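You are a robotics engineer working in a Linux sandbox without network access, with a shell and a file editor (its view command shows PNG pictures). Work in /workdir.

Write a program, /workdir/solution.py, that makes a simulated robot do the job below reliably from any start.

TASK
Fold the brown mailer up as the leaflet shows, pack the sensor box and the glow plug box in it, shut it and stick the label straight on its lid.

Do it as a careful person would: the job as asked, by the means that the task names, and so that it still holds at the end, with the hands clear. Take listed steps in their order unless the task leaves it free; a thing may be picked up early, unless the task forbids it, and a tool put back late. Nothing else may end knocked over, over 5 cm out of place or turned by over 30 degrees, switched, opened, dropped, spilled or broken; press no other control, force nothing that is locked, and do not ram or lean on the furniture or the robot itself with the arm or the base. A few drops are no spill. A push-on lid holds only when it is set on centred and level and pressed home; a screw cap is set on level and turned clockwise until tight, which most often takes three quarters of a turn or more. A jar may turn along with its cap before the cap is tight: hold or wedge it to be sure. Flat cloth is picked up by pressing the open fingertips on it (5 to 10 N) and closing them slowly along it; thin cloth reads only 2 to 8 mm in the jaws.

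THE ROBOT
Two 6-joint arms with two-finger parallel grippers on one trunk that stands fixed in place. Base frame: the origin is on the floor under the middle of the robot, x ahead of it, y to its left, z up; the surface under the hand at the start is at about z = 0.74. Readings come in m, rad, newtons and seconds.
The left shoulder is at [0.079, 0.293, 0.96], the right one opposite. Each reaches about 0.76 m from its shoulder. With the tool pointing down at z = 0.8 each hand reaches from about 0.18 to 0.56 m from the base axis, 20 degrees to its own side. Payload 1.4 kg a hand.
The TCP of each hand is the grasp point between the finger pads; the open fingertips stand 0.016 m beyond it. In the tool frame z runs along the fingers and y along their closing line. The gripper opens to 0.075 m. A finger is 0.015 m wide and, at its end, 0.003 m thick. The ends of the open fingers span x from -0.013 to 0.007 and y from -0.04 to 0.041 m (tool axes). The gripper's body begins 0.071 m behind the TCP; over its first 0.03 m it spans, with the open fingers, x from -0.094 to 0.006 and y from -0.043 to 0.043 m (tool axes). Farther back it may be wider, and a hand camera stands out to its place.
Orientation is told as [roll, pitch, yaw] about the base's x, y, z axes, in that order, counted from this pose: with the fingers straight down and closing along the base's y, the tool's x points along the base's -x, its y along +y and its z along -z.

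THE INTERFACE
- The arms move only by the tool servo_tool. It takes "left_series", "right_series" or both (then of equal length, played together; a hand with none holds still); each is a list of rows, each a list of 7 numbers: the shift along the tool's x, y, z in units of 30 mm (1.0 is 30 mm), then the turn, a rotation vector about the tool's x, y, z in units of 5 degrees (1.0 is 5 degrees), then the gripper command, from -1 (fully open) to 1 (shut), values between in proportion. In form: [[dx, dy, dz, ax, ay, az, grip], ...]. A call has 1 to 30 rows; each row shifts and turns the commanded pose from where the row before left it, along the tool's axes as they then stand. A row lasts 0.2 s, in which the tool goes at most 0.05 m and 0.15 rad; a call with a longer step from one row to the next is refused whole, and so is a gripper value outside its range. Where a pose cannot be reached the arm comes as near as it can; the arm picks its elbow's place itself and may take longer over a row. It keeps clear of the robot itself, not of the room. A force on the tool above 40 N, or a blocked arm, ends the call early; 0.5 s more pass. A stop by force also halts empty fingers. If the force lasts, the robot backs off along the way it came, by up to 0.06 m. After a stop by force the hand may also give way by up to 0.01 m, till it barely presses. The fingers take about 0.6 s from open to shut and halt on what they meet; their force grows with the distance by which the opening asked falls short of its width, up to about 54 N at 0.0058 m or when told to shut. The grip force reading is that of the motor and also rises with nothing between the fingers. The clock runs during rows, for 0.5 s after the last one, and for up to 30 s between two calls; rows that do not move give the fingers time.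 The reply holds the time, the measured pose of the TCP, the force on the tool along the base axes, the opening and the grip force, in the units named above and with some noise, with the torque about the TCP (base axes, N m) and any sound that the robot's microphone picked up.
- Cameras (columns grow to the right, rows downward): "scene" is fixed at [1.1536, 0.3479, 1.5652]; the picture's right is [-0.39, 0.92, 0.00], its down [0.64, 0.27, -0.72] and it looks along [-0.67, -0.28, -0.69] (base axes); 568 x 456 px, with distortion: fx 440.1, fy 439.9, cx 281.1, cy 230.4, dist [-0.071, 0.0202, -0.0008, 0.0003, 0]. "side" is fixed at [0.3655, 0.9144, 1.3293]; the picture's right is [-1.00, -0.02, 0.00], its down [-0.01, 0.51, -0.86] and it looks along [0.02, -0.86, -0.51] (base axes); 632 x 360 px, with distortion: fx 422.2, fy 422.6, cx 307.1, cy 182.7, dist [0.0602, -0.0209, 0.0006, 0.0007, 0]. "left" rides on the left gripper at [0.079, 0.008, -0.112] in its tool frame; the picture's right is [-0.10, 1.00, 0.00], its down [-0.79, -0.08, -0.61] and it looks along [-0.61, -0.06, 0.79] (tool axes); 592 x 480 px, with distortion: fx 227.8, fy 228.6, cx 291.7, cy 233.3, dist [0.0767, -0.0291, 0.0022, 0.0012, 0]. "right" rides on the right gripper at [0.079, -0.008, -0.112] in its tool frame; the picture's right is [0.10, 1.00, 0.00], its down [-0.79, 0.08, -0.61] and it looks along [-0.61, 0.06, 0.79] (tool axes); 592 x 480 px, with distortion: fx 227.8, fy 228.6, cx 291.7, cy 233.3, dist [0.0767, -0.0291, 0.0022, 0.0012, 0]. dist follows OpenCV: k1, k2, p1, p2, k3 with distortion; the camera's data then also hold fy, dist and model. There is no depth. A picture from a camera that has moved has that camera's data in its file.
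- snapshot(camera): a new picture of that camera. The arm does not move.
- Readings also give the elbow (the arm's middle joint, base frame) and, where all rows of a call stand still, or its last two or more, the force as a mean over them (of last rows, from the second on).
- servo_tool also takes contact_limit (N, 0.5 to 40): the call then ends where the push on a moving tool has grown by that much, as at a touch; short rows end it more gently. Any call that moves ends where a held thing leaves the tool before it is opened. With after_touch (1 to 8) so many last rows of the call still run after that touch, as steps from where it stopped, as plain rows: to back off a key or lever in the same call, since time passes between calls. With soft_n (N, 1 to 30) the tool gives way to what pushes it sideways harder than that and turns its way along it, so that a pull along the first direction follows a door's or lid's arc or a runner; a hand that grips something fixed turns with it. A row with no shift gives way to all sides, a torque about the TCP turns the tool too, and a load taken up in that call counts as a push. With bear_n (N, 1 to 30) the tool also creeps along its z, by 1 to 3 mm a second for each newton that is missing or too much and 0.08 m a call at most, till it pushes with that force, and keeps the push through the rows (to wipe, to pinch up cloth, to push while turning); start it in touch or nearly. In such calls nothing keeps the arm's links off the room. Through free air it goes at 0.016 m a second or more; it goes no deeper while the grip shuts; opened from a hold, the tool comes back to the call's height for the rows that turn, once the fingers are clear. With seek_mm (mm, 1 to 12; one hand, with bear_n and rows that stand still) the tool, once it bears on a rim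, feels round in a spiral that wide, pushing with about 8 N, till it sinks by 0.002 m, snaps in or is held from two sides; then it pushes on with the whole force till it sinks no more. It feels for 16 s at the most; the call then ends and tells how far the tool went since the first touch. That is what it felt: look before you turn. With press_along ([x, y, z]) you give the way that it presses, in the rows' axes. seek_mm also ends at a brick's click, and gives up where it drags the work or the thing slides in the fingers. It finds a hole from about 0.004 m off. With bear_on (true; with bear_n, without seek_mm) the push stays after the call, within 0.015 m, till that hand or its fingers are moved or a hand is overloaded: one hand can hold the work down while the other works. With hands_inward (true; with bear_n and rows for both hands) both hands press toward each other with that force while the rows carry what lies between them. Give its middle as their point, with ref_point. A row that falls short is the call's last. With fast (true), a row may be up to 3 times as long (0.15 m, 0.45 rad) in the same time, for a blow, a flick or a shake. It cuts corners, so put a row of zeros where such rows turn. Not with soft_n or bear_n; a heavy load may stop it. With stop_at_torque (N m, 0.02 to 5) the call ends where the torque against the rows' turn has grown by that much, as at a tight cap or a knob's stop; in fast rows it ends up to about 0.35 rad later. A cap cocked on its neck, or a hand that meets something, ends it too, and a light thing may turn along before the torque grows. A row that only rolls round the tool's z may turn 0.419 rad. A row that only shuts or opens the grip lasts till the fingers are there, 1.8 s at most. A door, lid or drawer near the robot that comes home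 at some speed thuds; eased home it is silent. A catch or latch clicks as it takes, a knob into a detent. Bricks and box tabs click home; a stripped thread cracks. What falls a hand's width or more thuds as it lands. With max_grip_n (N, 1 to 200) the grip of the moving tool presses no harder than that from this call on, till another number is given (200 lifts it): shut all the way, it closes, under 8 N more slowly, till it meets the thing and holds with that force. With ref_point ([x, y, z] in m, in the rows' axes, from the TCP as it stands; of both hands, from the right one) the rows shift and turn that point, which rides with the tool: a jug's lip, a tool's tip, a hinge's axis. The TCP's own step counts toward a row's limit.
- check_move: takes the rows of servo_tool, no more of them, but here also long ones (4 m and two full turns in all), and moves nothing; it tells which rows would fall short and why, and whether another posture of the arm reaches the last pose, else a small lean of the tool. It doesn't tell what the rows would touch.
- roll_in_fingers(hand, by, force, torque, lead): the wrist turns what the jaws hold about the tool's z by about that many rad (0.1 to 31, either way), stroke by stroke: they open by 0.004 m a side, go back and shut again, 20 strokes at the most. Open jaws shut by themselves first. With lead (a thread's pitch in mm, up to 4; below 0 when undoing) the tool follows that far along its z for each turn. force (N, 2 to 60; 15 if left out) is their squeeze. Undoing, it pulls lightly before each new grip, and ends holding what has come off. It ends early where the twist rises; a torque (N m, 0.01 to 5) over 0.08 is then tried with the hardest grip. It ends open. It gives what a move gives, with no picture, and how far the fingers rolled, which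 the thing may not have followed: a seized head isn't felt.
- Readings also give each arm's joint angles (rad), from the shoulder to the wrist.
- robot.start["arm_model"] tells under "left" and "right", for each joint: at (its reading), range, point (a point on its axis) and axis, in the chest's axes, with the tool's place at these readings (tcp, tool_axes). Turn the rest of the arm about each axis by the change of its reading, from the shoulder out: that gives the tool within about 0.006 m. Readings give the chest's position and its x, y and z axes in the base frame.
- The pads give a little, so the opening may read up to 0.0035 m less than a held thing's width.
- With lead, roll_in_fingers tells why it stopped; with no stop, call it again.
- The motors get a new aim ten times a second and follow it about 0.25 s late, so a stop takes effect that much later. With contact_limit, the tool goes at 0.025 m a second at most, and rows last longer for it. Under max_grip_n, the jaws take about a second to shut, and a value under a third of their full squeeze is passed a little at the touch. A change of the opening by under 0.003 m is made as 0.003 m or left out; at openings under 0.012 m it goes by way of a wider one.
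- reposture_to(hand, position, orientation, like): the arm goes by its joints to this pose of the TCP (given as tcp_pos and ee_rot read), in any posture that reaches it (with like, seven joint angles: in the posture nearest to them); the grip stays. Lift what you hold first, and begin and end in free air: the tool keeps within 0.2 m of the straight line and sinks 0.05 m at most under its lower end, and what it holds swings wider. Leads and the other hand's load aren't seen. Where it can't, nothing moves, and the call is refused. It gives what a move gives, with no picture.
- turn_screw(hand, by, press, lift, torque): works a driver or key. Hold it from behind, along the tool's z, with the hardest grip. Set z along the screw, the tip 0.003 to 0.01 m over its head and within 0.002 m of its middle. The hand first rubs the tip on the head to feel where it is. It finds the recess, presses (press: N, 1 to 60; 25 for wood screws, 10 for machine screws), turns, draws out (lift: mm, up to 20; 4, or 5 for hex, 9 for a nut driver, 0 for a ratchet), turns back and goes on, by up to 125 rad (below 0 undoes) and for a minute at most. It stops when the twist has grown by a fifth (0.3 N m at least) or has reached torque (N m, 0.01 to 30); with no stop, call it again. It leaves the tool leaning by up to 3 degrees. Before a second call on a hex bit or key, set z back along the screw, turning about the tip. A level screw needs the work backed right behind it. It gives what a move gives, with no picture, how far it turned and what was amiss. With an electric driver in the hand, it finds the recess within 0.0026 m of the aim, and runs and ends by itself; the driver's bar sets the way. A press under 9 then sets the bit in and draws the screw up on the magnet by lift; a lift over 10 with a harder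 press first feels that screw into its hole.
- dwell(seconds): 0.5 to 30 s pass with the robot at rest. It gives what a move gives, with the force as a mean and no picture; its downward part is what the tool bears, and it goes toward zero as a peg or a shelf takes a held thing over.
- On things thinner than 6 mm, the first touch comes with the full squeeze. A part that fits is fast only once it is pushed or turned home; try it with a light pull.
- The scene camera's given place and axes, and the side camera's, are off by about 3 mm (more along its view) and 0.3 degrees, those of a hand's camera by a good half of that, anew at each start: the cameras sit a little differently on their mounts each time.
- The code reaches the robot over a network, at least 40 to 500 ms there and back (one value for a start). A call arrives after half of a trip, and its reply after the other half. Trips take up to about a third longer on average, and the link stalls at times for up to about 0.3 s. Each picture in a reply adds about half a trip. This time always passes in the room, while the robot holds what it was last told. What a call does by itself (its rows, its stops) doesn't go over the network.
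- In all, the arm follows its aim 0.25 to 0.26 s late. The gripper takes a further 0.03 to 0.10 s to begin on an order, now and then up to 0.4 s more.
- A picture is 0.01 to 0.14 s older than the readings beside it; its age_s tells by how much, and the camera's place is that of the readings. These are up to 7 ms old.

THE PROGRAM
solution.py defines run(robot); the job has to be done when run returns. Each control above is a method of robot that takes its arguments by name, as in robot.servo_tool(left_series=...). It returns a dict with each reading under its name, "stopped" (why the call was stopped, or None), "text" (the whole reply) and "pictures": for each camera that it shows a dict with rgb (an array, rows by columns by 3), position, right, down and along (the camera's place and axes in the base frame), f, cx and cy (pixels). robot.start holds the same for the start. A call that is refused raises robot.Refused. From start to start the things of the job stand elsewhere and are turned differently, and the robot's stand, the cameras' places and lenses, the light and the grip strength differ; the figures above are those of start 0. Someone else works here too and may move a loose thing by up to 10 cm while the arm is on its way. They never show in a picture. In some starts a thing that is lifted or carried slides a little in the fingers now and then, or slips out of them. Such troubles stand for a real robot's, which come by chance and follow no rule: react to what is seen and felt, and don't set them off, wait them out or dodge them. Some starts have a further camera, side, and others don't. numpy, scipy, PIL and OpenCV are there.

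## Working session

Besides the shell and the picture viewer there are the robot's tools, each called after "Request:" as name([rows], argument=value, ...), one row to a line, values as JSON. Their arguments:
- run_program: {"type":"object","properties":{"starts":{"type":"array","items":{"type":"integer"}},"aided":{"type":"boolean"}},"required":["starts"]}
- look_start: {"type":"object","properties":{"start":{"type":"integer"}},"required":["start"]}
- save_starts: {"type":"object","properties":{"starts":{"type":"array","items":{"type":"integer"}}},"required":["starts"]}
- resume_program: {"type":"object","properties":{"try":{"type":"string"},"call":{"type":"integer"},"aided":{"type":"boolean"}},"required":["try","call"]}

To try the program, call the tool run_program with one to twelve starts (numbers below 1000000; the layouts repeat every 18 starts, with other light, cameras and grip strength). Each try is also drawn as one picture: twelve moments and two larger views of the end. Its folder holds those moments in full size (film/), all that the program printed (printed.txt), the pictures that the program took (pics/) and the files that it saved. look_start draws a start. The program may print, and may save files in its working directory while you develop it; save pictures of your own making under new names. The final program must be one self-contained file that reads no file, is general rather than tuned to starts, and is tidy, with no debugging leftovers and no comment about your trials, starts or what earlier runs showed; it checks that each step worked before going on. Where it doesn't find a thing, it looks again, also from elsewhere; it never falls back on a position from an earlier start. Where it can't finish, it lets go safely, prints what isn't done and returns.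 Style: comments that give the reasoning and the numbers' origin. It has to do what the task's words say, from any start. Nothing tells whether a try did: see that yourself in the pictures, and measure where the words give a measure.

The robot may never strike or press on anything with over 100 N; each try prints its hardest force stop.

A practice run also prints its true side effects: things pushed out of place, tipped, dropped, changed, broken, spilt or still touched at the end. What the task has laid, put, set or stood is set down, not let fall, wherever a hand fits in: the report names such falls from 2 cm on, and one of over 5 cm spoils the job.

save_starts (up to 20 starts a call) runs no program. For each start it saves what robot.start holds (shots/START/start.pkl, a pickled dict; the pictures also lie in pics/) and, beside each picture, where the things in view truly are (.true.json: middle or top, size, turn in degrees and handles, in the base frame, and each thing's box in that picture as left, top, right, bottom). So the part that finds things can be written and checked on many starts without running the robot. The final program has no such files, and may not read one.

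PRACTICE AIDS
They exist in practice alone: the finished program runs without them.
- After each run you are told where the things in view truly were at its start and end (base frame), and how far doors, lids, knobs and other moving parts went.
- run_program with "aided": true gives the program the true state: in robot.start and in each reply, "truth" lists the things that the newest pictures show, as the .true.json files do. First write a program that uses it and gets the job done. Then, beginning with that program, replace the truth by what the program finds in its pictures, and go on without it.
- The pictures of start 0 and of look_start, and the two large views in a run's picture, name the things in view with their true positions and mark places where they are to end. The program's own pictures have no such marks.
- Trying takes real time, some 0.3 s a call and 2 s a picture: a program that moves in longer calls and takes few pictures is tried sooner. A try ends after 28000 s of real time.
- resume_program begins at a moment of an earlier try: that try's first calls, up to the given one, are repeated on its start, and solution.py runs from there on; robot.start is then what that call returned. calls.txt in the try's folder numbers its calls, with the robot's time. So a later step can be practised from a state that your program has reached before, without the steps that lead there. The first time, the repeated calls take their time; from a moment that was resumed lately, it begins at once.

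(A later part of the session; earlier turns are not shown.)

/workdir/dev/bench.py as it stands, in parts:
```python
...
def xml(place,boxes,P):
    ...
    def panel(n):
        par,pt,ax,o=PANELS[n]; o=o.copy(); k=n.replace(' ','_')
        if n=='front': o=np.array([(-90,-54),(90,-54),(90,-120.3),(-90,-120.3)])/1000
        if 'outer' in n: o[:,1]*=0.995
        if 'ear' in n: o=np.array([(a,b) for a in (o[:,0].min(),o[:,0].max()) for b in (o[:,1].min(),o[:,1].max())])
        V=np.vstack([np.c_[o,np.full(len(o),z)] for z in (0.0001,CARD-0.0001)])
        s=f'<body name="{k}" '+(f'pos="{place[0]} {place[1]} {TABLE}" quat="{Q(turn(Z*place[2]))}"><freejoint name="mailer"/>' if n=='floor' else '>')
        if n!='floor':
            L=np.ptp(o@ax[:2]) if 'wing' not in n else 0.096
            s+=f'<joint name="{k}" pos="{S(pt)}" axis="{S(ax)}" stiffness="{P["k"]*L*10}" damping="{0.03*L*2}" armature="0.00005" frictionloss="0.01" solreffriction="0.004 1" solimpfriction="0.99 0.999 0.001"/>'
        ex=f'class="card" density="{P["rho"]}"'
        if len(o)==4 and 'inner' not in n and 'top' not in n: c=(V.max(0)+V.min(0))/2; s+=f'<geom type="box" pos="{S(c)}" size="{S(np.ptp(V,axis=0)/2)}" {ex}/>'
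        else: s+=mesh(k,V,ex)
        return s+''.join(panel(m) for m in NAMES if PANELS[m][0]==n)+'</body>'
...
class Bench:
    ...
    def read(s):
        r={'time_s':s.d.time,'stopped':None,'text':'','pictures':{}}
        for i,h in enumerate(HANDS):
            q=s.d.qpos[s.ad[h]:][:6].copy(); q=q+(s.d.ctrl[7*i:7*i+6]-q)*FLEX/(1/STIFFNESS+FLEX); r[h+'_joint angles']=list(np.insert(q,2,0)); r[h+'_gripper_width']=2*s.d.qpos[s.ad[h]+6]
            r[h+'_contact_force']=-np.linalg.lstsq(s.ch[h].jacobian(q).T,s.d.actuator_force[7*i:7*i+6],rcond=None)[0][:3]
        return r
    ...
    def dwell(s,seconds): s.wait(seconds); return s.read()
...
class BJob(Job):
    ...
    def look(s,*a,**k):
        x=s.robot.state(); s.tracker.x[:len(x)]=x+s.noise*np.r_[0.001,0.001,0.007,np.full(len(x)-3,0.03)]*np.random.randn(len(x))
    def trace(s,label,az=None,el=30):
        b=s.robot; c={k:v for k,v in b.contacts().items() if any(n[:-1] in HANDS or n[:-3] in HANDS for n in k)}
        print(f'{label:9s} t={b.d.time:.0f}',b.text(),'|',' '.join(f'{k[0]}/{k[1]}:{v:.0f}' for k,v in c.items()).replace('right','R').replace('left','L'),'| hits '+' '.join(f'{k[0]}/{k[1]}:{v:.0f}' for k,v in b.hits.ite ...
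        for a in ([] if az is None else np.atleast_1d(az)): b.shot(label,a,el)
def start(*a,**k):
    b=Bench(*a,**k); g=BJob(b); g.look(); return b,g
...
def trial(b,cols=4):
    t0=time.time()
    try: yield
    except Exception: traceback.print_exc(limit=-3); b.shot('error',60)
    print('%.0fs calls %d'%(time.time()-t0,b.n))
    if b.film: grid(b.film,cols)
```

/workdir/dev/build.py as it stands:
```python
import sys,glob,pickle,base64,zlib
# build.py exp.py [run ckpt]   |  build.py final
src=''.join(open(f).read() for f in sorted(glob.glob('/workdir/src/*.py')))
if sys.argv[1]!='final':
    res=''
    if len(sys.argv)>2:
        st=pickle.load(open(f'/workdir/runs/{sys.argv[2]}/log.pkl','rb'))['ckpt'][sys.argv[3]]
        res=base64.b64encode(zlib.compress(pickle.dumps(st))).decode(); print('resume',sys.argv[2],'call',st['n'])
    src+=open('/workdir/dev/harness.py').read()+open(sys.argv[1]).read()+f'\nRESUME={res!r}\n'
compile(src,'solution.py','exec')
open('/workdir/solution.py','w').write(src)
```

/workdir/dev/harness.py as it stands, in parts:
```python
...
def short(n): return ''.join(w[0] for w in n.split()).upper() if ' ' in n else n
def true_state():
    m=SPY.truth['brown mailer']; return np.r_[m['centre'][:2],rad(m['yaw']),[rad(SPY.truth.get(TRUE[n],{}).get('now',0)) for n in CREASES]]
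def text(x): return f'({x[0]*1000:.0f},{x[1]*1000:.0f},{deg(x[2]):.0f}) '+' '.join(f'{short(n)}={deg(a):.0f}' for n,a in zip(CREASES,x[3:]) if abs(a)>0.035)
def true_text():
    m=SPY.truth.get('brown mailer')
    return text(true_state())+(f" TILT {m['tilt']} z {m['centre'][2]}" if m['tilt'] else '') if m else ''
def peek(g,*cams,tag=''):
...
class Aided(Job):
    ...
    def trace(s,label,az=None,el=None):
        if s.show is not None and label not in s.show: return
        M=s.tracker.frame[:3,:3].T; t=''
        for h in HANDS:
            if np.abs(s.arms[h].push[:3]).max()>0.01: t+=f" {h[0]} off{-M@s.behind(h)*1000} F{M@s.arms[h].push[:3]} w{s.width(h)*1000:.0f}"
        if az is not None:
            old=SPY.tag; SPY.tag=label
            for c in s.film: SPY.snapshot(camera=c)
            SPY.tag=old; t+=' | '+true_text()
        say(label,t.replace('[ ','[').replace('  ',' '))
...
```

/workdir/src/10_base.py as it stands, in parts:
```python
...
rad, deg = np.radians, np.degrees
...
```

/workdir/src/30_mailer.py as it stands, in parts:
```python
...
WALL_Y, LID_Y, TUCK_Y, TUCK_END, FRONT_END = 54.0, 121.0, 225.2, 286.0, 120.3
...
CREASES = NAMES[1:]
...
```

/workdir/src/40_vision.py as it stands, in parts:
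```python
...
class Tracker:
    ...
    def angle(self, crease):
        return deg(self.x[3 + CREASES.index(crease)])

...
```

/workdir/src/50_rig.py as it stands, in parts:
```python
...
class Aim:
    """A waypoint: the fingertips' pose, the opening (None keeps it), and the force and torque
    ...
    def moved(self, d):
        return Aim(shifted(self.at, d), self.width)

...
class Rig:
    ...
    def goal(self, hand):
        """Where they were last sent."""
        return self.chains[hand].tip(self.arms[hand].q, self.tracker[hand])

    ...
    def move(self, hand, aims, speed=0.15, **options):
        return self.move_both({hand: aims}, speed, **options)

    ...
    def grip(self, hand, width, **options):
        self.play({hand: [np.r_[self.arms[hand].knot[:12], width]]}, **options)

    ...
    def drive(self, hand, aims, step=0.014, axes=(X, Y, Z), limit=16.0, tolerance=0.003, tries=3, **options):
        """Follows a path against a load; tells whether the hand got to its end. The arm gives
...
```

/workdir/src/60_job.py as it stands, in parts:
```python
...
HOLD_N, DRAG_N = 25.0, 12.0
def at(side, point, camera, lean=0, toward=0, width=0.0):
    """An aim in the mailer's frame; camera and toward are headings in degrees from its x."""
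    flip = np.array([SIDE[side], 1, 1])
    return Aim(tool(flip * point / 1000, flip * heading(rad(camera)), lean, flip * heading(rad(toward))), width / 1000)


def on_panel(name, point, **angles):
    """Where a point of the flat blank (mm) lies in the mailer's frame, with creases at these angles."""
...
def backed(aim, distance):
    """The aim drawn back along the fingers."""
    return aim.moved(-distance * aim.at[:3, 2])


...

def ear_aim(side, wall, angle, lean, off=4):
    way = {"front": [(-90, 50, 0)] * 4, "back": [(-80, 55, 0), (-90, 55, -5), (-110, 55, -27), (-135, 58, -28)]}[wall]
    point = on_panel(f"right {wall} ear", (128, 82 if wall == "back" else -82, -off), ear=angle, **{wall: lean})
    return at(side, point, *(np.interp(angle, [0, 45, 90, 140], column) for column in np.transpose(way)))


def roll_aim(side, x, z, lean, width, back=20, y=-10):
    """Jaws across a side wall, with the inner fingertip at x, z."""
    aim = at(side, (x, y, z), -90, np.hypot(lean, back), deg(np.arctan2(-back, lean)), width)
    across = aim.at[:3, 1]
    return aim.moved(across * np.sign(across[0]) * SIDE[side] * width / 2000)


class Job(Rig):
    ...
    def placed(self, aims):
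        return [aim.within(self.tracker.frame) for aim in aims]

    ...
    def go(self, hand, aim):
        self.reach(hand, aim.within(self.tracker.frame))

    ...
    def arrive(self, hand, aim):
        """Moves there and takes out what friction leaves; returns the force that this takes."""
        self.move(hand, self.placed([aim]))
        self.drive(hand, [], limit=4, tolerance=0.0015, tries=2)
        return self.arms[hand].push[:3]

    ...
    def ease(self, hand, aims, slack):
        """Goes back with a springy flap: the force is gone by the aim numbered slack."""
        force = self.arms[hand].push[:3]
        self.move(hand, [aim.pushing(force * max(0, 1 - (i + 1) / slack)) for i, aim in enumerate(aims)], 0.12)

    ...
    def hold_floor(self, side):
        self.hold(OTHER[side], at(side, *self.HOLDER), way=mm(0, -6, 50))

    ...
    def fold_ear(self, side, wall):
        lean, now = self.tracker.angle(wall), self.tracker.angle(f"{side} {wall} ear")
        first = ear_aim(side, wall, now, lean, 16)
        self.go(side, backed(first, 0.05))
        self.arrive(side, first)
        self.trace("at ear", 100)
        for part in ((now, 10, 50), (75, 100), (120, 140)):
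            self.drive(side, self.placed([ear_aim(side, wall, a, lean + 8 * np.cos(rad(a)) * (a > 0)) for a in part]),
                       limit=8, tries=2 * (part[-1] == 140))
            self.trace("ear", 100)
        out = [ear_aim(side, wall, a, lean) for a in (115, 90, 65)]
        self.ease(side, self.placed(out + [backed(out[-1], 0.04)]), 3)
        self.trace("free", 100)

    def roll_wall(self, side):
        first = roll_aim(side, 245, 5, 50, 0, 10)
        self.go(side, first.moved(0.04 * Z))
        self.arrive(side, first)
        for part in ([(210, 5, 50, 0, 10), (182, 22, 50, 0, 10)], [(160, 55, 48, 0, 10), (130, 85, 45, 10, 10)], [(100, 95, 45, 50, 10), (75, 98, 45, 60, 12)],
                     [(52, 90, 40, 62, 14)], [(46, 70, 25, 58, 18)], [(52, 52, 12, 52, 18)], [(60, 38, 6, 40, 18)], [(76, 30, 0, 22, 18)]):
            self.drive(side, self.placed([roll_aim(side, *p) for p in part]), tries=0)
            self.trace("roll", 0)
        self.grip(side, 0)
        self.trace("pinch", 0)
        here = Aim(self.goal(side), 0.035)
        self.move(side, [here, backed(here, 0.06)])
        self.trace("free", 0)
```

Request:
resume_program(try="030_start1", call=186, aided=true)

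```text
start 1: the program ran to its end; ended at 335 s after 111 calls; force stops 0; side effects: po mailer is still touched; po mailer right inner is still touched; picture: runs/031_start1/film.png
truly, at the start (base frame, m): brown mailer middle [0.471, 0.086, 0.741], turned -44.0 degrees; sensor box middle [0.391, 0.435, 0.75], turned 142.0 degrees; brown mailer inside top [0.473, 0.089, 0.743], turned -44.0 degrees; glow plug box middle [0.525, 0.424, 0.749], turned 44.0 degrees; label middle [0.477, -0.326, 0.815], turned -94.0 degrees; brown mailer front wall middle [0.41, 0.024, 0.741], turned to 0.0 degrees (shut 90.0, open 0.0); brown mailer left front ear middle [0.329, 0.103, 0.741], turned to -0.0 degrees (shut 90.0, open 0.0); brown mailer left inner wall middle [0.326, 0.225, 0.741], turned to 0.0 degrees (shut 90.0, open 0.0); brown mailer left wall top middle [0.353, 0.2, 0.741], turned to 0.0 degrees (shut 90.0, open 0.0); brown mailer left outer wall middle [0.379, 0.174, 0.741], turned to -0.0 degrees (shut 90.0, open 0.0); brown mailer left back ear middle [0.448, 0.227, 0.741], turned to 0.0 degrees (shut 90.0, open 0.0); brown mailer right front ear middle [0.493, -0.055, 0.741], turned to -0.0 degrees (shut 90.0, open 0.0); brown mailer left lid wing middle [0.514, 0.285, 0.741], turned to 0.0 degrees (shut 90.0, open 0.0); brown mailer back wall middle [0.531, 0.149, 0.741], turned to -0.0 degrees (shut 90.0, open 0.0); brown mailer right outer wall middle [0.562, -0.002, 0.741], turned to -0.0 degrees (shut 90.0, open 0.0); brown mailer right wall top middle [0.589, -0.027, 0.741], turned to 0.0 degrees (shut 90.0, open 0.0)
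truly, at the end (base frame, m): brown mailer middle [0.402, 0.098, 0.741], turned -91.0 degrees; sensor box middle [0.391, 0.435, 0.75], turned 142.0 degrees; brown mailer inside top [0.406, 0.097, 0.743], turned -91.0 degrees; glow plug box middle [0.534, 0.41, 0.749], turned 46.0 degrees; label middle [0.477, -0.326, 0.815], turned -94.0 degrees; brown mailer right inner wall middle [0.4, 0.006, 0.817], turned to 70.7 degrees (shut 90.0, open 0.0); brown mailer right wall top middle [0.4, -0.026, 0.805], turned to 31.1 degrees (shut 90.0, open 0.0); brown mailer right front ear middle [0.361, 0.004, 0.779], turned to 80.2 degrees (shut 90.0, open 0.0); brown mailer back wall middle [0.463, 0.097, 0.774], turned to 76.9 degrees (shut 90.0, open 0.0); brown mailer front wall middle [0.339, 0.098, 0.774], turned to 75.4 degrees (shut 90.0, open 0.0); brown mailer right outer wall middle [0.4, -0.011, 0.772], turned to 63.0 degrees (shut 90.0, open 0.0); brown mailer left outer wall middle [0.403, 0.225, 0.742], turned to 0.0 degrees (shut 90.0, open 0.0); brown mailer left back ear middle [0.474, 0.208, 0.77], turned to -25.4 degrees (shut 90.0, open 0.0); brown mailer left front ear middle [0.333, 0.211, 0.77], turned to -21.8 degrees (shut 90.0, open 0.0); brown mailer right lid wing middle [0.493, -0.011, 0.853], turned to -1.2 degrees (shut 90.0, open 0.0); brown mailer lid middle [0.495, 0.096, 0.853], turned to -14.1 degrees (shut 90.0, open 0.0)
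truly, parts that move: brown mailer front wall turns from 90 (shut) to 0 (open) degrees: 0 at the start, 0 to 85.1 on the way, 75.4 at the end; brown mailer left front ear turns from 90 (shut) to 0 (open) degrees: -0 at the start, -21.9 to -0 on the way, -21.8 at the end; brown mailer left inner wall turns from 90 (shut) to 0 (open) degrees: 0 at the start, -0.2 to 42.7 on the way, 17.1 at the end; brown mailer left wall top turns from 90 (shut) to 0 (open) degrees: 0 at the start, -0.1 to 1.5 on the way, 0.8 at the end; brown mailer left outer wall turns from 90 (shut) to 0 (open) degrees: -0 at the start, -0.1 to 0.5 on the way, 0 at the end; brown mailer left back ear turns from 90 (shut) to 0 (open) degrees: 0 at the start, -29.9 to 0 on the way, -25.4 at the end; brown mailer right front ear turns from 90 (shut) to 0 (open) degrees: -0 at the start, -40.6 to 133.9 on the way, 80.2 at the end; brown mailer left lid wing turns from 90 (shut) to 0 (open) degrees: 0 at the start, 0 to 0.1 on the way, 0.1 at the end
=-25 LI=17 RFE=-20 RBE=-30
[207 t=260] look 0.43 (400,95,-91) front=84 back=80 lid=-14 tuck=20 LFE=-22 LBE=-25 LI=17 RFE=-20 RBE=-30 RI=16 err [ 2.  -0.3] 0.3
== ckpt inner call 208 t=263
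[228 t=285] look 0.47 (402,98,-91) front=75 back=79 lid=-14 tuck=20 LFE=-22 LBE=-25 LI=17 RFE=67 RBE=-30 RI=16 err [ 0.6 -0.4] 0.0
[248 t=304] look 0.73 (402,98,-91) front=75 back=76 lid=-14 tuck=20 LFE=-22 LBE=-25 LI=17 RFE=67 RBE=68 RI=16 err [ 1.  -0.8] 0.0
== ckpt ears call 248 t=304
[260 t=312] roll  l off[-0.3 -3.1 1.8] F[ 0.  0. -25.] w0 r off[-2.9 -0.7 1.5] F[-1.5 -0.8 -0.2] w0 | (402,98,-91) front=75 back=76 lid=-14 tuck=20 LFE=-22 LBE=-25 LI=17 RFE=67 RBE=68 RO=9 RT=9 RI=34
[268 t=318] roll  l off[-0.3 -3.1 1.8] F[ 0.  0. -25.] w0 r off[-0.9 2.8 2.5] F[0.8 -0.5 1.8] w9 | (402,98,-91) front=74 back=76 lid=-14 tuck=20 LFE=-22 LBE=-25 LI=17 RFE=80 RBE=80 RO=62 RT=5 RI=23
[273 t=322] roll  l off[-0.3 -3.1 1.8] F[ 0.  0. -25.] w0 r off[2.2 1.1 -0.5] F[0.7 -0.9 0.4] w60 | (402,98,-91) front=74 back=76 lid=-14 tuck=20 LFE=-22 LBE=-25 LI=17 RFE=90 RBE=90 RO=90 RT=7 RI=28
[277 t=323] roll  l off[-0.3 -3.1 1.8] F[ 0.  0. -25.] w0 r off[-0.4 -0.7 0.4] F[-1.3 -0.9 -0.5] w63 | (402,98,-91) front=75 back=76 lid=-14 tuck=20 LFE=-22 LBE=-25 LI=17 RFE=104 RBE=106 RO=94 RT=20 RI=41
[281 t=326] roll  l off[-0.3 -3.1 1.8] F[ 0.  0. -25.] w0 r off[-5.3 0.9 3.5] F[-0.6 -0.7 -0.6] w57 | (402,98,-91) front=75 back=76 lid=-14 tuck=20 LFE=-22 LBE=-25 LI=17 RFE=99 RBE=99 RO=92 RT=45 RI=44
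[285 t=329] roll  l off[-0.2 -2.9 1.8] F[ 0.  0. -25.] w0 r off[-2.6 0.5 1.4] F[0.3 -0.5 -1.6] w51 | (402,98,-91) front=75 back=76 lid=-14 tuck=20 LFE=-22 LBE=-25 LI=17 RFE=90 RBE=89 RO=88 RT=58 RI=62
[288 t=330] roll  l off[-0.2 -2.9 1.8] F[ 0.  0. -25.] w0 r off[-3.9 2.  1.9] F[0.6 -0.5 -1.8] w40 | (402,98,-91) front=75 back=76 lid=-14 tuck=20 LFE=-22 LBE=-25 LI=17 RFE=89 RBE=89 RO=88 RT=60 RI=79
[291 t=331] roll  l off[-0.2 -2.9 1.8] F[ 0.  0. -25.] w0 r off[-4.3 2.5 6.8] F[1. -0.6 -1.9] w23 | (402,98,-91) front=75 back=76 lid=-14 tuck=20 LFE=-22 LBE=-25 LI=17 RFE=89 RBE=89 RO=89 RT=54 RI=104
[294 t=333] pinch  l off[-0.2 -2.9 1.8] F[ 0.  0. -25.] w0 r off[0.7 3. 6.6] F[1. -0.6 -1.9] w9 | (402,98,-91) front=75 back=77 lid=-14 tuck=20 LFE=-22 LBE=-25 LI=17 RFE=90 RBE=90 RO=90 RT=54 RI=124
[297 t=334] free  l off[-0.1 -2.7 2.5] F[ 0.  0. -25.] w0 | (402,98,-91) front=75 back=77 lid=-14 tuck=20 LFE=-22 LBE=-25 LI=17 RFE=80 RBE=81 RO=63 RT=31 RI=71
== ckpt rolled call 297 t=334
== ckpt end call 297 t=334
```

```bash
cd /workdir && cat > dev/x8.py <<'EOF'
def up_aim(wall,a,off=5,x=82):
    if wall=='front': return at('right',on_panel('front',(x-10,-100,-off),front=a),-45,40,-50)
    return at('right',on_panel('back',(x,95,-off),back=a),-80,57,10)
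def up(g,wall,peak,dwell=0):
    a0=g.tracker.angle(wall); first=up_aim(wall,a0,16)
    g.go('right',backed(first,0.06)); g.arrive('right',first)
    g.drive('right',g.placed([up_aim(wall,a) for a in np.linspace(a0,peak,4)]),tries=1,limit=6)
    if dwell: g.robot.dwell(seconds=dwell)
    g.trace('peak '+wall,100)
    g.ease('right',g.placed([up_aim(wall,a0),first,backed(first,0.06)]),1); g.look('right')
def roll(g,side):
    first = roll_aim(side, 245, 5, 50, 0, 10)
    g.go(side, first.moved(0.04 * Z)); g.arrive(side, first)
    for k,part in enumerate(([(210, 5, 50, 0, 10), (182, 22, 50, 0, 10)], [(160, 55, 48, 0, 10), (130, 85, 45, 10, 10)], [(100, 95, 45, 50, 10), (75, 98, 45, 60, 12)],
                 [(52, 90, 40, 62, 14)], [(46, 70, 25, 58, 18)], [(52, 52, 12, 52, 18)], [(60, 38, 6, 40, 18)], [(76, 27, 0, 22, 18)],[(82, 20, 0, 16, 18)])):
        g.drive(side, g.placed([roll_aim(side, *p) for p in part]), tries=0)
        if k>4: g.trace("roll", 0)
def experiment(g):
    g.film=('right',)
    up(g,'back',96); up(g,'front',96); ckpt(g,'set'); g.film=('right','side')
    roll(g,'right'); ckpt(g,'open'); g.grip('right',0.011); g.trace('pinch',0); g.grip('right',0); g.trace('pinch',0); ckpt(g,'pinch')
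    here = Aim(g.goal('right'), 0.035); g.move('right', [here, backed(here, 0.06)]); g.trace('free',0)
EOF
cat > tmp/b2.py <<'EOF'
import sys; sys.path.insert(0,'/workdir/dev')
from bench import *
ckpt=lambda *a:None
exec(open('/workdir/dev/x8.py').read())
b,g=start((0.402,0.098,-91),{'front':75,'back':76,'lid':-14,'tuck':18,'inner':16,'right front ear':67,'right back ear':68})
with trial(b): g.hold_floor('right'); experiment(g)
EOF
sed -i "s/            if 'ear' in n: o=np.array/            if 0: o=np.array/; s/^        if 'ear' in n: o=np.array/        if 0: o=np.array/" dev/bench.py; python3 tmp/b2.py
```

```text
peak back t=18 (402,100,-91) up -0 tilt 0 front=64 back=87 lid=-11 tuck=8 LI=13 RFE=62 RBE=62 RW=-27 RI=13 | floor/La:14 floor/Lb:14 L4/tuck:2 Rtip/R_wing:12 | hits righttip/right_wing:12 left4/tuck:3
2s calls 13Traceback (most recent call last):
  File "/workdir/src/60_job.py", line 82, in go
    self.reach(hand, aim.within(self.tracker.frame))
    ~~~~~~~~~~^^^^^^^^^^^^^^^^^^^^^^^^^^^^^^^^^^^^^^
  File "/workdir/src/60_job.py", line 87, in reach
    self.travel(hand, aim, self.obstacles())
    ~~~~~~~~~~~^^^^^^^^^^^^^^^^^^^^^^^^^^^^^
  File "/workdir/src/50_rig.py", line 250, in travel
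    raise Blocked(f"the {hand} hand finds no free way")
lib.Blocked: the right hand finds no free way
```

```bash
cd /workdir && python3 - <<'EOF'
p='src/60_job.py'; s=open(p).read()
s=s.replace('''def ear_aim(side, wall, angle, lean, off=4):''','''def ear_aim(side, wall, angle, lean, off=4, height=16):''')
s=s.replace('''(128, 82 if wall == "back" else -82, -off)''','''(130, (WALL_Y + height) * (1 if wall == "back" else -1), -off)''')
old=s[s.index("        first = ear_aim(side, wall, now, lean, 16)"):s.index("    def roll_wall")]
new='''        first = ear_aim(side, wall, now, lean, 16, 26)
        self.go(side, backed(first, 0.05))
        self.arrive(side, first)
        self.trace("at ear", 100)
        # Beyond 90 degrees the push bends the wall outward, so the finger slides down the ear meanwhile.
        for part in ((now, 10, 50), (75, 100), (115, 130)):
            self.drive(side, self.placed([ear_aim(side, wall, a, min(90, lean + 6 * (a > 0)), 4, np.interp(a, [70, 130], [26, 12]))
                                          for a in part]), limit=8, tries=2 * (part[-1] == 130))
            self.trace("ear", 100)
        out = [ear_aim(side, wall, a, lean, 4, 14) for a in (110, 85, 55)]
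        self.ease(side, self.placed(out + [backed(out[-1], 0.04)]), 3)
        self.trace("free", 100)

'''
s=s.replace(old,new); open(p,'w').write(s)
EOF
cat > tmp/b2.py <<'EOF'
import sys; sys.path.insert(0,'/workdir/dev')
from bench import *
b,g=start((0.402,0.098,-91),{'front':84,'back':80,'lid':-14,'tuck':18,'inner':16,'front ear':-20,'back ear':-28})
with trial(b):
    g.trace('0'); g.hold_floor('right'); g.trace('held',[100,0]); g.look()
    for w in ('front','back'): g.fold_ear('right',w); g.look()
EOF
python3 tmp/b2.py
```

```text
0         t=0 (402,98,-91) up -0 tilt 0 front=84 back=78 tuck=18 LI=16 RI=16 |  
held      t=7 (402,98,-91) up -0 tilt 0 front=77 back=73 tuck=16 LI=14 RI=14 | floor/La:13 floor/Lb:13 
at ear    t=11 (402,98,-91) up -0 tilt 0 front=74 back=71 tuck=15 LI=14 RI=14 | floor/La:13 floor/Lb:13 R_front_ear/Ra:0 
ear       t=15 (402,98,-91) up -0 tilt 0 front=75 back=69 tuck=15 LI=13 RFE=48 RI=13 | floor/La:13 floor/Lb:13 R_front_ear/Ra:1 
ear       t=18 (402,98,-91) up -0 tilt 0 front=76 back=69 tuck=15 LI=13 RFE=94 RI=13 | floor/La:13 floor/Lb:13 R_front_ear/Rb:3 
ear       t=21 (402,98,-91) up -0 tilt 0 front=76 back=67 tuck=14 LI=13 RFE=121 RBE=-10 RI=13 | floor/La:14 floor/Lb:14 R_front_ear/Rb:3 R_back_ear/Rb:3 
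free      t=23 (402,98,-91) up -0 tilt 0 front=73 back=67 tuck=14 LI=13 RFE=62 RI=13 | floor/La:13 floor/Lb:13 
at ear    t=27 (402,98,-91) up -0 tilt 0 front=72 back=66 tuck=14 LI=13 RFE=60 RI=13 | floor/La:13 floor/Lb:13 
ear       t=32 (402,98,-91) up -0 tilt 0 front=71 back=67 tuck=14 LI=12 RFE=59 RBE=50 RI=12 | floor/La:13 floor/Lb:13 R_back_ear/Rb:1 
ear       t=36 (402,99,-91) up -0 tilt 0 front=71 back=69 tuck=14 LI=12 RFE=58 RBE=98 RI=12 | floor/La:13 floor/Lb:13 R_back_ear/Rb:2 
ear       t=40 (402,99,-91) up -0 tilt 0 front=70 back=69 tuck=14 LI=12 RFE=57 RBE=123 RI=12 | floor/La:13 floor/Lb:13 R_back_ear/Rb:3 | hits righttip/right_inner:0
free      t=42 (402,99,-91) up -0 tilt 0 front=70 back=68 tuck=14 LI=12 RFE=57 RBE=63 RI=12 | floor/La:13 floor/Lb:13 
3s calls 35
```

```bash
cd /workdir && python3 - <<'EOF'
s=open('dev/x8.py').read()
s=s[s.index('def roll('):]
s=s.replace("""    g.film=('right',)
    up(g,'back',96); up(g,'front',96); ckpt(g,'set'); g.film=('right','side')
""","""    g.film=('right',)
    g.hold_floor('right'); g.trace('held',0)
    for w in ('front','back'): g.fold_ear('right',w); g.look('right')
    ckpt(g,'ears')
""")
open('dev/x8.py','w').write(s)
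p='dev/harness.py'; s=open(p).read()
s=s.replace("            if np.abs(s.arms[h].push[:3]).max()>0.01: t+=","            if 0.01<np.abs(s.arms[h].push[:3]).max()!=HOLD_N: t+=")
s=s.replace("""def text(x): return f'({x[0]*1000:.0f},{x[1]*1000:.0f},{deg(x[2]):.0f}) '+' '.join(f'{short(n)}={deg(a):.0f}' for n,a in zip(CREASES,x[3:]) if abs(a)>0.035)""",
"""LAST=np.zeros(3+len(CREASES))
def text(x,diff=False):
    keep=np.abs(x-LAST)>0.012 if diff else np.abs(x)>0.035
    t=(f'({x[0]*1000:.0f},{x[1]*1000:.0f},{deg(x[2]):.0f}) ' if not diff or np.abs((x-LAST)[:3]*[1,1,0.1]).max()>0.0015 else '')
    if diff:
        LAST[3:][keep[3:]]=x[3:][keep[3:]]
        if t: LAST[:3]=x[:3]
    return t+' '.join(f'{short(n)}={deg(a):.0f}' for n,a,k in zip(CREASES,x[3:],keep[3:]) if k)""")
s=s.replace("    return text(true_state())+(","    return text(true_state(),True)+(")
open(p,'w').write(s)
EOF
python3 dev/build.py dev/x8.py 031_start1 inner
```

```text
resume 031_start1 call 208
```

Request:
resume_program(try="031_start1", call=208, aided=true)

```text
start 1: the program ran to its end; ended at 333 s after 86 calls; force stops 0; side effects: po mailer is still touched; po mailer right inner is still touched; picture: runs/032_start1/film.png
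truly, at the start (base frame, m): brown mailer middle [0.471, 0.086, 0.741], turned -44.0 degrees; sensor box middle [0.391, 0.435, 0.75], turned 142.0 degrees; brown mailer inside top [0.473, 0.089, 0.743], turned -44.0 degrees; glow plug box middle [0.525, 0.424, 0.749], turned 44.0 degrees; label middle [0.477, -0.326, 0.815], turned -94.0 degrees; brown mailer front wall middle [0.41, 0.024, 0.741], turned to 0.0 degrees (shut 90.0, open 0.0); brown mailer left front ear middle [0.329, 0.103, 0.741], turned to -0.0 degrees (shut 90.0, open 0.0); brown mailer left inner wall middle [0.326, 0.225, 0.741], turned to 0.0 degrees (shut 90.0, open 0.0); brown mailer left wall top middle [0.353, 0.2, 0.741], turned to 0.0 degrees (shut 90.0, open 0.0); brown mailer left outer wall middle [0.379, 0.174, 0.741], turned to -0.0 degrees (shut 90.0, open 0.0); brown mailer left back ear middle [0.448, 0.227, 0.741], turned to 0.0 degrees (shut 90.0, open 0.0); brown mailer right front ear middle [0.493, -0.055, 0.741], turned to -0.0 degrees (shut 90.0, open 0.0); brown mailer left lid wing middle [0.514, 0.285, 0.741], turned to 0.0 degrees (shut 90.0, open 0.0); brown mailer back wall middle [0.531, 0.149, 0.741], turned to -0.0 degrees (shut 90.0, open 0.0); brown mailer right outer wall middle [0.562, -0.002, 0.741], turned to -0.0 degrees (shut 90.0, open 0.0); brown mailer right wall top middle [0.589, -0.027, 0.741], turned to 0.0 degrees (shut 90.0, open 0.0)
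truly, at the end (base frame, m): brown mailer middle [0.402, 0.097, 0.741], turned -91.0 degrees; sensor box middle [0.391, 0.435, 0.75], turned 142.0 degrees; brown mailer inside top [0.406, 0.097, 0.743], turned -91.0 degrees; glow plug box middle [0.534, 0.41, 0.749], turned 46.0 degrees; label middle [0.477, -0.326, 0.815], turned -94.0 degrees; brown mailer right inner wall middle [0.401, 0.017, 0.813], turned to 75.7 degrees (shut 90.0, open 0.0); brown mailer right wall top middle [0.4, -0.017, 0.809], turned to 30.0 degrees (shut 90.0, open 0.0); brown mailer right front ear middle [0.362, 0.005, 0.778], turned to 83.5 degrees (shut 90.0, open 0.0); brown mailer back wall middle [0.463, 0.096, 0.774], turned to 77.6 degrees (shut 90.0, open 0.0); brown mailer right outer wall middle [0.4, -0.007, 0.773], turned to 71.4 degrees (shut 90.0, open 0.0); brown mailer front wall middle [0.339, 0.098, 0.774], turned to 75.7 degrees (shut 90.0, open 0.0); brown mailer right back ear middle [0.438, 0.004, 0.778], turned to 84.0 degrees (shut 90.0, open 0.0); brown mailer left outer wall middle [0.403, 0.224, 0.742], turned to 0.1 degrees (shut 90.0, open 0.0); brown mailer left back ear middle [0.474, 0.208, 0.771], turned to -25.4 degrees (shut 90.0, open 0.0); brown mailer left front ear middle [0.333, 0.21, 0.77], turned to -21.7 degrees (shut 90.0, open 0.0); brown mailer right lid wing middle [0.492, -0.011, 0.854], turned to -1.2 degrees (shut 90.0, open 0.0)
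truly, parts that move: brown mailer front wall turns from 90 (shut) to 0 (open) degrees: 0 at the start, 0 to 84.2 on the way, 75.7 at the end; brown mailer left front ear turns from 90 (shut) to 0 (open) degrees: -0 at the start, -21.8 to -0 on the way, -21.7 at the end; brown mailer left inner wall turns from 90 (shut) to 0 (open) degrees: 0 at the start, -0.2 to 42.7 on the way, 17.1 at the end; brown mailer left wall top turns from 90 (shut) to 0 (open) degrees: 0 at the start, -0.1 to 1.5 on the way, 0.8 at the end; brown mailer left outer wall turns from 90 (shut) to 0 (open) degrees: -0 at the start, -0.1 to 0.4 on the way, 0.1 at the end; brown mailer left back ear turns from 90 (shut) to 0 (open) degrees: 0 at the start, -25.4 to 0 on the way, -25.4 at the end; brown mailer right front ear turns from 90 (shut) to 0 (open) degrees: -0 at the start, -35.1 to 122.5 on the way, 83.5 at the end; brown mailer left lid wing turns from 90 (shut) to 0 (open) degrees: 0 at the start, 0 to 0.1 on the way, 0.1 at the end
[214 t=271] held  | (400,95,-91) front=84 back=80 lid=-14 tuck=20 LFE=-22 LBE=-25 LT=1 LI=17 RFE=-20 RBE=-30 RW=-1 RI=16
[219 t=276] at ear  r off[ 2.2 -14.9  4.2] F[-2.5 1.6 -2.7] w0 | front=80 RFE=-35
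[225 t=281] ear  r off[-1.4 0.4 1.3] F[0.8 0.1 1.7] w0 | (402,97,-91) front=82 RFE=53
[229 t=283] ear  r off[-1. -0.  1.4] F[0.8 -0.7 1.1] w0 | RFE=90
[232 t=285] ear  r off[-0.5 2.6 0.7] F[0.3 -0.7 0.5] w0 | front=81 RFE=123
[234 t=286] free  | RFE=61
[235 t=286] look 0.49  err [ 1.2 -1.2] 0.1
[240 t=291] at ear  r off[0.6 -0.9 -1.6] F[3.3 -1.9 1.2] w0 | RBE=-27
[247 t=296] ear  r off[-0.1 1.1 0.4] F[0.7 -1.2 0.8] w0 | back=84 RBE=48
[252 t=299] ear  r off[1.2 -3.3 -4. ] F[-0.2 -0.7 0.2] w0 | RBE=93
[255 t=301] ear  r off[-1. -0.1 0.9] F[1.7 -1.3 1.6] w0 | back=79 RBE=122
[257 t=304] free  | RBE=61
[258 t=304] look 0.68  err [ 1.3 -0.9] 0.1
== ckpt ears call 258 t=304
[282 t=325] roll  r off[-3.7 1.1 2.1] F[-0. -0.6 -1.8] w51 | front=74 back=76 RFE=90 RBE=89 RO=89 RT=51 RI=69
[284 t=326] roll  r off[-4.1 0.5 0.2] F[0.3 -0.6 -2. ] w40 | RFE=89 RO=88 RT=56 RI=85
[286 t=327] roll  r off[-5.4 1.1 8.2] F[0.9 -0.6 -1.6] w23 | RO=89 RT=52 RI=106
[288 t=329] roll  r off[-4.2 2.3 13.6] F[1. -0. -4.2] w18 | RT=51 RI=114
== ckpt open call 288 t=329
[290 t=330] pinch  r off[-2.3 2.7 14. ] F[1. -0. -4.2] w12 | front=75 RFE=90 RBE=90 RO=90 RI=123
[292 t=332] pinch  r off[-0.6 2.1 13. ] F[1. -0. -4.2] w8 | back=78 RT=55 RI=124
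== ckpt pinch call 292 t=332
[294 t=333] free  | RFE=84 RBE=84 RO=72 RT=30 RI=76
== ckpt end call 294 t=333
```

```bash
cd /workdir && cat > dev/x9.py <<'EOF'
def again(g,wall,peak,dwell=0):
    side='right'; lean,now=g.tracker.angle(wall),g.tracker.angle(f'right {wall} ear')
    first=ear_aim(side,wall,now,lean,12,24)
    g.go(side,backed(first,0.04)); g.arrive(side,first)
    A=np.linspace(now,peak,4)
    g.drive(side,g.placed([ear_aim(side,wall,a,min(90,lean+6),4,np.interp(a,[70,130],[24,12])) for a in A]),limit=8,tries=1)
    if dwell: g.robot.dwell(seconds=dwell)
    g.trace('peak',0)
    out=[ear_aim(side,wall,a,lean,4,14) for a in (110,85,60)]
    g.ease(side,g.placed(out+[backed(out[-1],0.04)]),3); g.look('right')
def experiment(g):
    g.film=('right',)
    again(g,'front',130); again(g,'front',130,28); again(g,'front',160)
    again(g,'back',160); ckpt(g,'ears')
    g.robot.dwell(seconds=28); g.look('right')
EOF
python3 dev/build.py dev/x9.py 032_start1 ears
```

```text
resume 032_start1 call 258
```

Request:
resume_program(try="032_start1", call=258, aided=true)

```text
start 1: the program ran to its end; ended at 403 s after 56 calls; force stops 0; side effects: po mailer is still touched; picture: runs/033_start1/film.png
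truly, at the start (base frame, m): brown mailer middle [0.471, 0.086, 0.741], turned -44.0 degrees; sensor box middle [0.391, 0.435, 0.75], turned 142.0 degrees; brown mailer inside top [0.473, 0.089, 0.743], turned -44.0 degrees; glow plug box middle [0.525, 0.424, 0.749], turned 44.0 degrees; label middle [0.477, -0.326, 0.815], turned -94.0 degrees; brown mailer front wall middle [0.41, 0.024, 0.741], turned to 0.0 degrees (shut 90.0, open 0.0); brown mailer left front ear middle [0.329, 0.103, 0.741], turned to -0.0 degrees (shut 90.0, open 0.0); brown mailer left inner wall middle [0.326, 0.225, 0.741], turned to 0.0 degrees (shut 90.0, open 0.0); brown mailer left wall top middle [0.353, 0.2, 0.741], turned to 0.0 degrees (shut 90.0, open 0.0); brown mailer left outer wall middle [0.379, 0.174, 0.741], turned to -0.0 degrees (shut 90.0, open 0.0); brown mailer left back ear middle [0.448, 0.227, 0.741], turned to 0.0 degrees (shut 90.0, open 0.0); brown mailer right front ear middle [0.493, -0.055, 0.741], turned to -0.0 degrees (shut 90.0, open 0.0); brown mailer left lid wing middle [0.514, 0.285, 0.741], turned to 0.0 degrees (shut 90.0, open 0.0); brown mailer back wall middle [0.531, 0.149, 0.741], turned to -0.0 degrees (shut 90.0, open 0.0); brown mailer right outer wall middle [0.562, -0.002, 0.741], turned to -0.0 degrees (shut 90.0, open 0.0); brown mailer right wall top middle [0.589, -0.027, 0.741], turned to 0.0 degrees (shut 90.0, open 0.0)
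truly, at the end (base frame, m): brown mailer middle [0.402, 0.097, 0.741], turned -91.0 degrees; sensor box middle [0.391, 0.435, 0.75], turned 142.0 degrees; brown mailer inside top [0.406, 0.097, 0.743], turned -91.0 degrees; glow plug box middle [0.534, 0.41, 0.749], turned 46.0 degrees; label middle [0.477, -0.326, 0.815], turned -94.0 degrees; brown mailer right wall top middle [0.4, -0.067, 0.742], turned to -0.1 degrees (shut 90.0, open 0.0); brown mailer right inner wall middle [0.399, -0.102, 0.751], turned to 16.2 degrees (shut 90.0, open 0.0); brown mailer right outer wall middle [0.4, -0.03, 0.742], turned to 0.0 degrees (shut 90.0, open 0.0); brown mailer front wall middle [0.341, 0.098, 0.774], turned to 78.0 degrees (shut 90.0, open 0.0); brown mailer back wall middle [0.464, 0.096, 0.774], turned to 76.3 degrees (shut 90.0, open 0.0); brown mailer right back ear middle [0.439, 0.003, 0.778], turned to 81.5 degrees (shut 90.0, open 0.0); brown mailer right front ear middle [0.363, 0.005, 0.778], turned to 83.8 degrees (shut 90.0, open 0.0); brown mailer right lid wing middle [0.495, -0.011, 0.853], turned to -1.2 degrees (shut 90.0, open 0.0); brown mailer left outer wall middle [0.403, 0.224, 0.742], turned to 0.0 degrees (shut 90.0, open 0.0); brown mailer left front ear middle [0.334, 0.21, 0.771], turned to -21.7 degrees (shut 90.0, open 0.0); brown mailer left back ear middle [0.474, 0.208, 0.77], turned to -25.0 degrees (shut 90.0, open 0.0)
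truly, parts that move: brown mailer front wall turns from 90 (shut) to 0 (open) degrees: 0 at the start, 0 to 84.2 on the way, 78 at the end; brown mailer left front ear turns from 90 (shut) to 0 (open) degrees: -0 at the start, -21.8 to -0 on the way, -21.7 at the end; brown mailer left inner wall turns from 90 (shut) to 0 (open) degrees: 0 at the start, 0 to 17.1 on the way, 17.1 at the end; brown mailer left wall top turns from 90 (shut) to 0 (open) degrees: 0 at the start, 0 to 0.8 on the way, 0.8 at the end; brown mailer left outer wall turns from 90 (shut) to 0 (open) degrees: -0 at the start, -0 to 0.1 on the way, 0 at the end; brown mailer left back ear turns from 90 (shut) to 0 (open) degrees: 0 at the start, -25.4 to 0 on the way, -25 at the end; brown mailer right front ear turns from 90 (shut) to 0 (open) degrees: -0 at the start, -35.1 to 156.3 on the way, 83.8 at the end; brown mailer left lid wing turns from 90 (shut) to 0 (open) degrees: 0 at the start, 0 to 0.1 on the way, 0.1 at the end
[267 t=310] peak  r off[0.4 0.9 0.6] F[-0.5 -0.2 -0.1] w0 | (402,97,-91) front=80 back=76 lid=-14 tuck=20 LFE=-22 LBE=-25 LT=1 LI=17 RFE=124 RBE=92 RW=-1 RI=16
[269 t=312] look 0.48 RFE=64 RBE=61 err [ 1.5 -1.1] 0.0
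[279 t=347] peak  r off[0.4 1.1 -0.7] F[0.5 -0.3 0.3] w0 | RFE=124 RBE=93
[281 t=349] look 0.46 RFE=74 RBE=61 err [ 1.5 -1.1] 0.1
[294 t=358] peak  r off[-1.3 0.9 0.7] F[-0.3 -1.  0.5] w0 | front=78 RFE=156 RBE=99
[296 t=360] look 0.45 RFE=84 RBE=61 err [ 1.6 -1.1] 0.1
[310 t=371] peak  r off[-1.5 0.6 1.8] F[1.1 -0.7 1.1] w0 | RBE=160
[312 t=374] look 0.67 RBE=82 err [ 1.4 -1. ] 0.2
== ckpt ears call 312 t=374
[314 t=403] look 0.64  err [ 1.3 -0.8] 0.2
== ckpt end call 314 t=403
```

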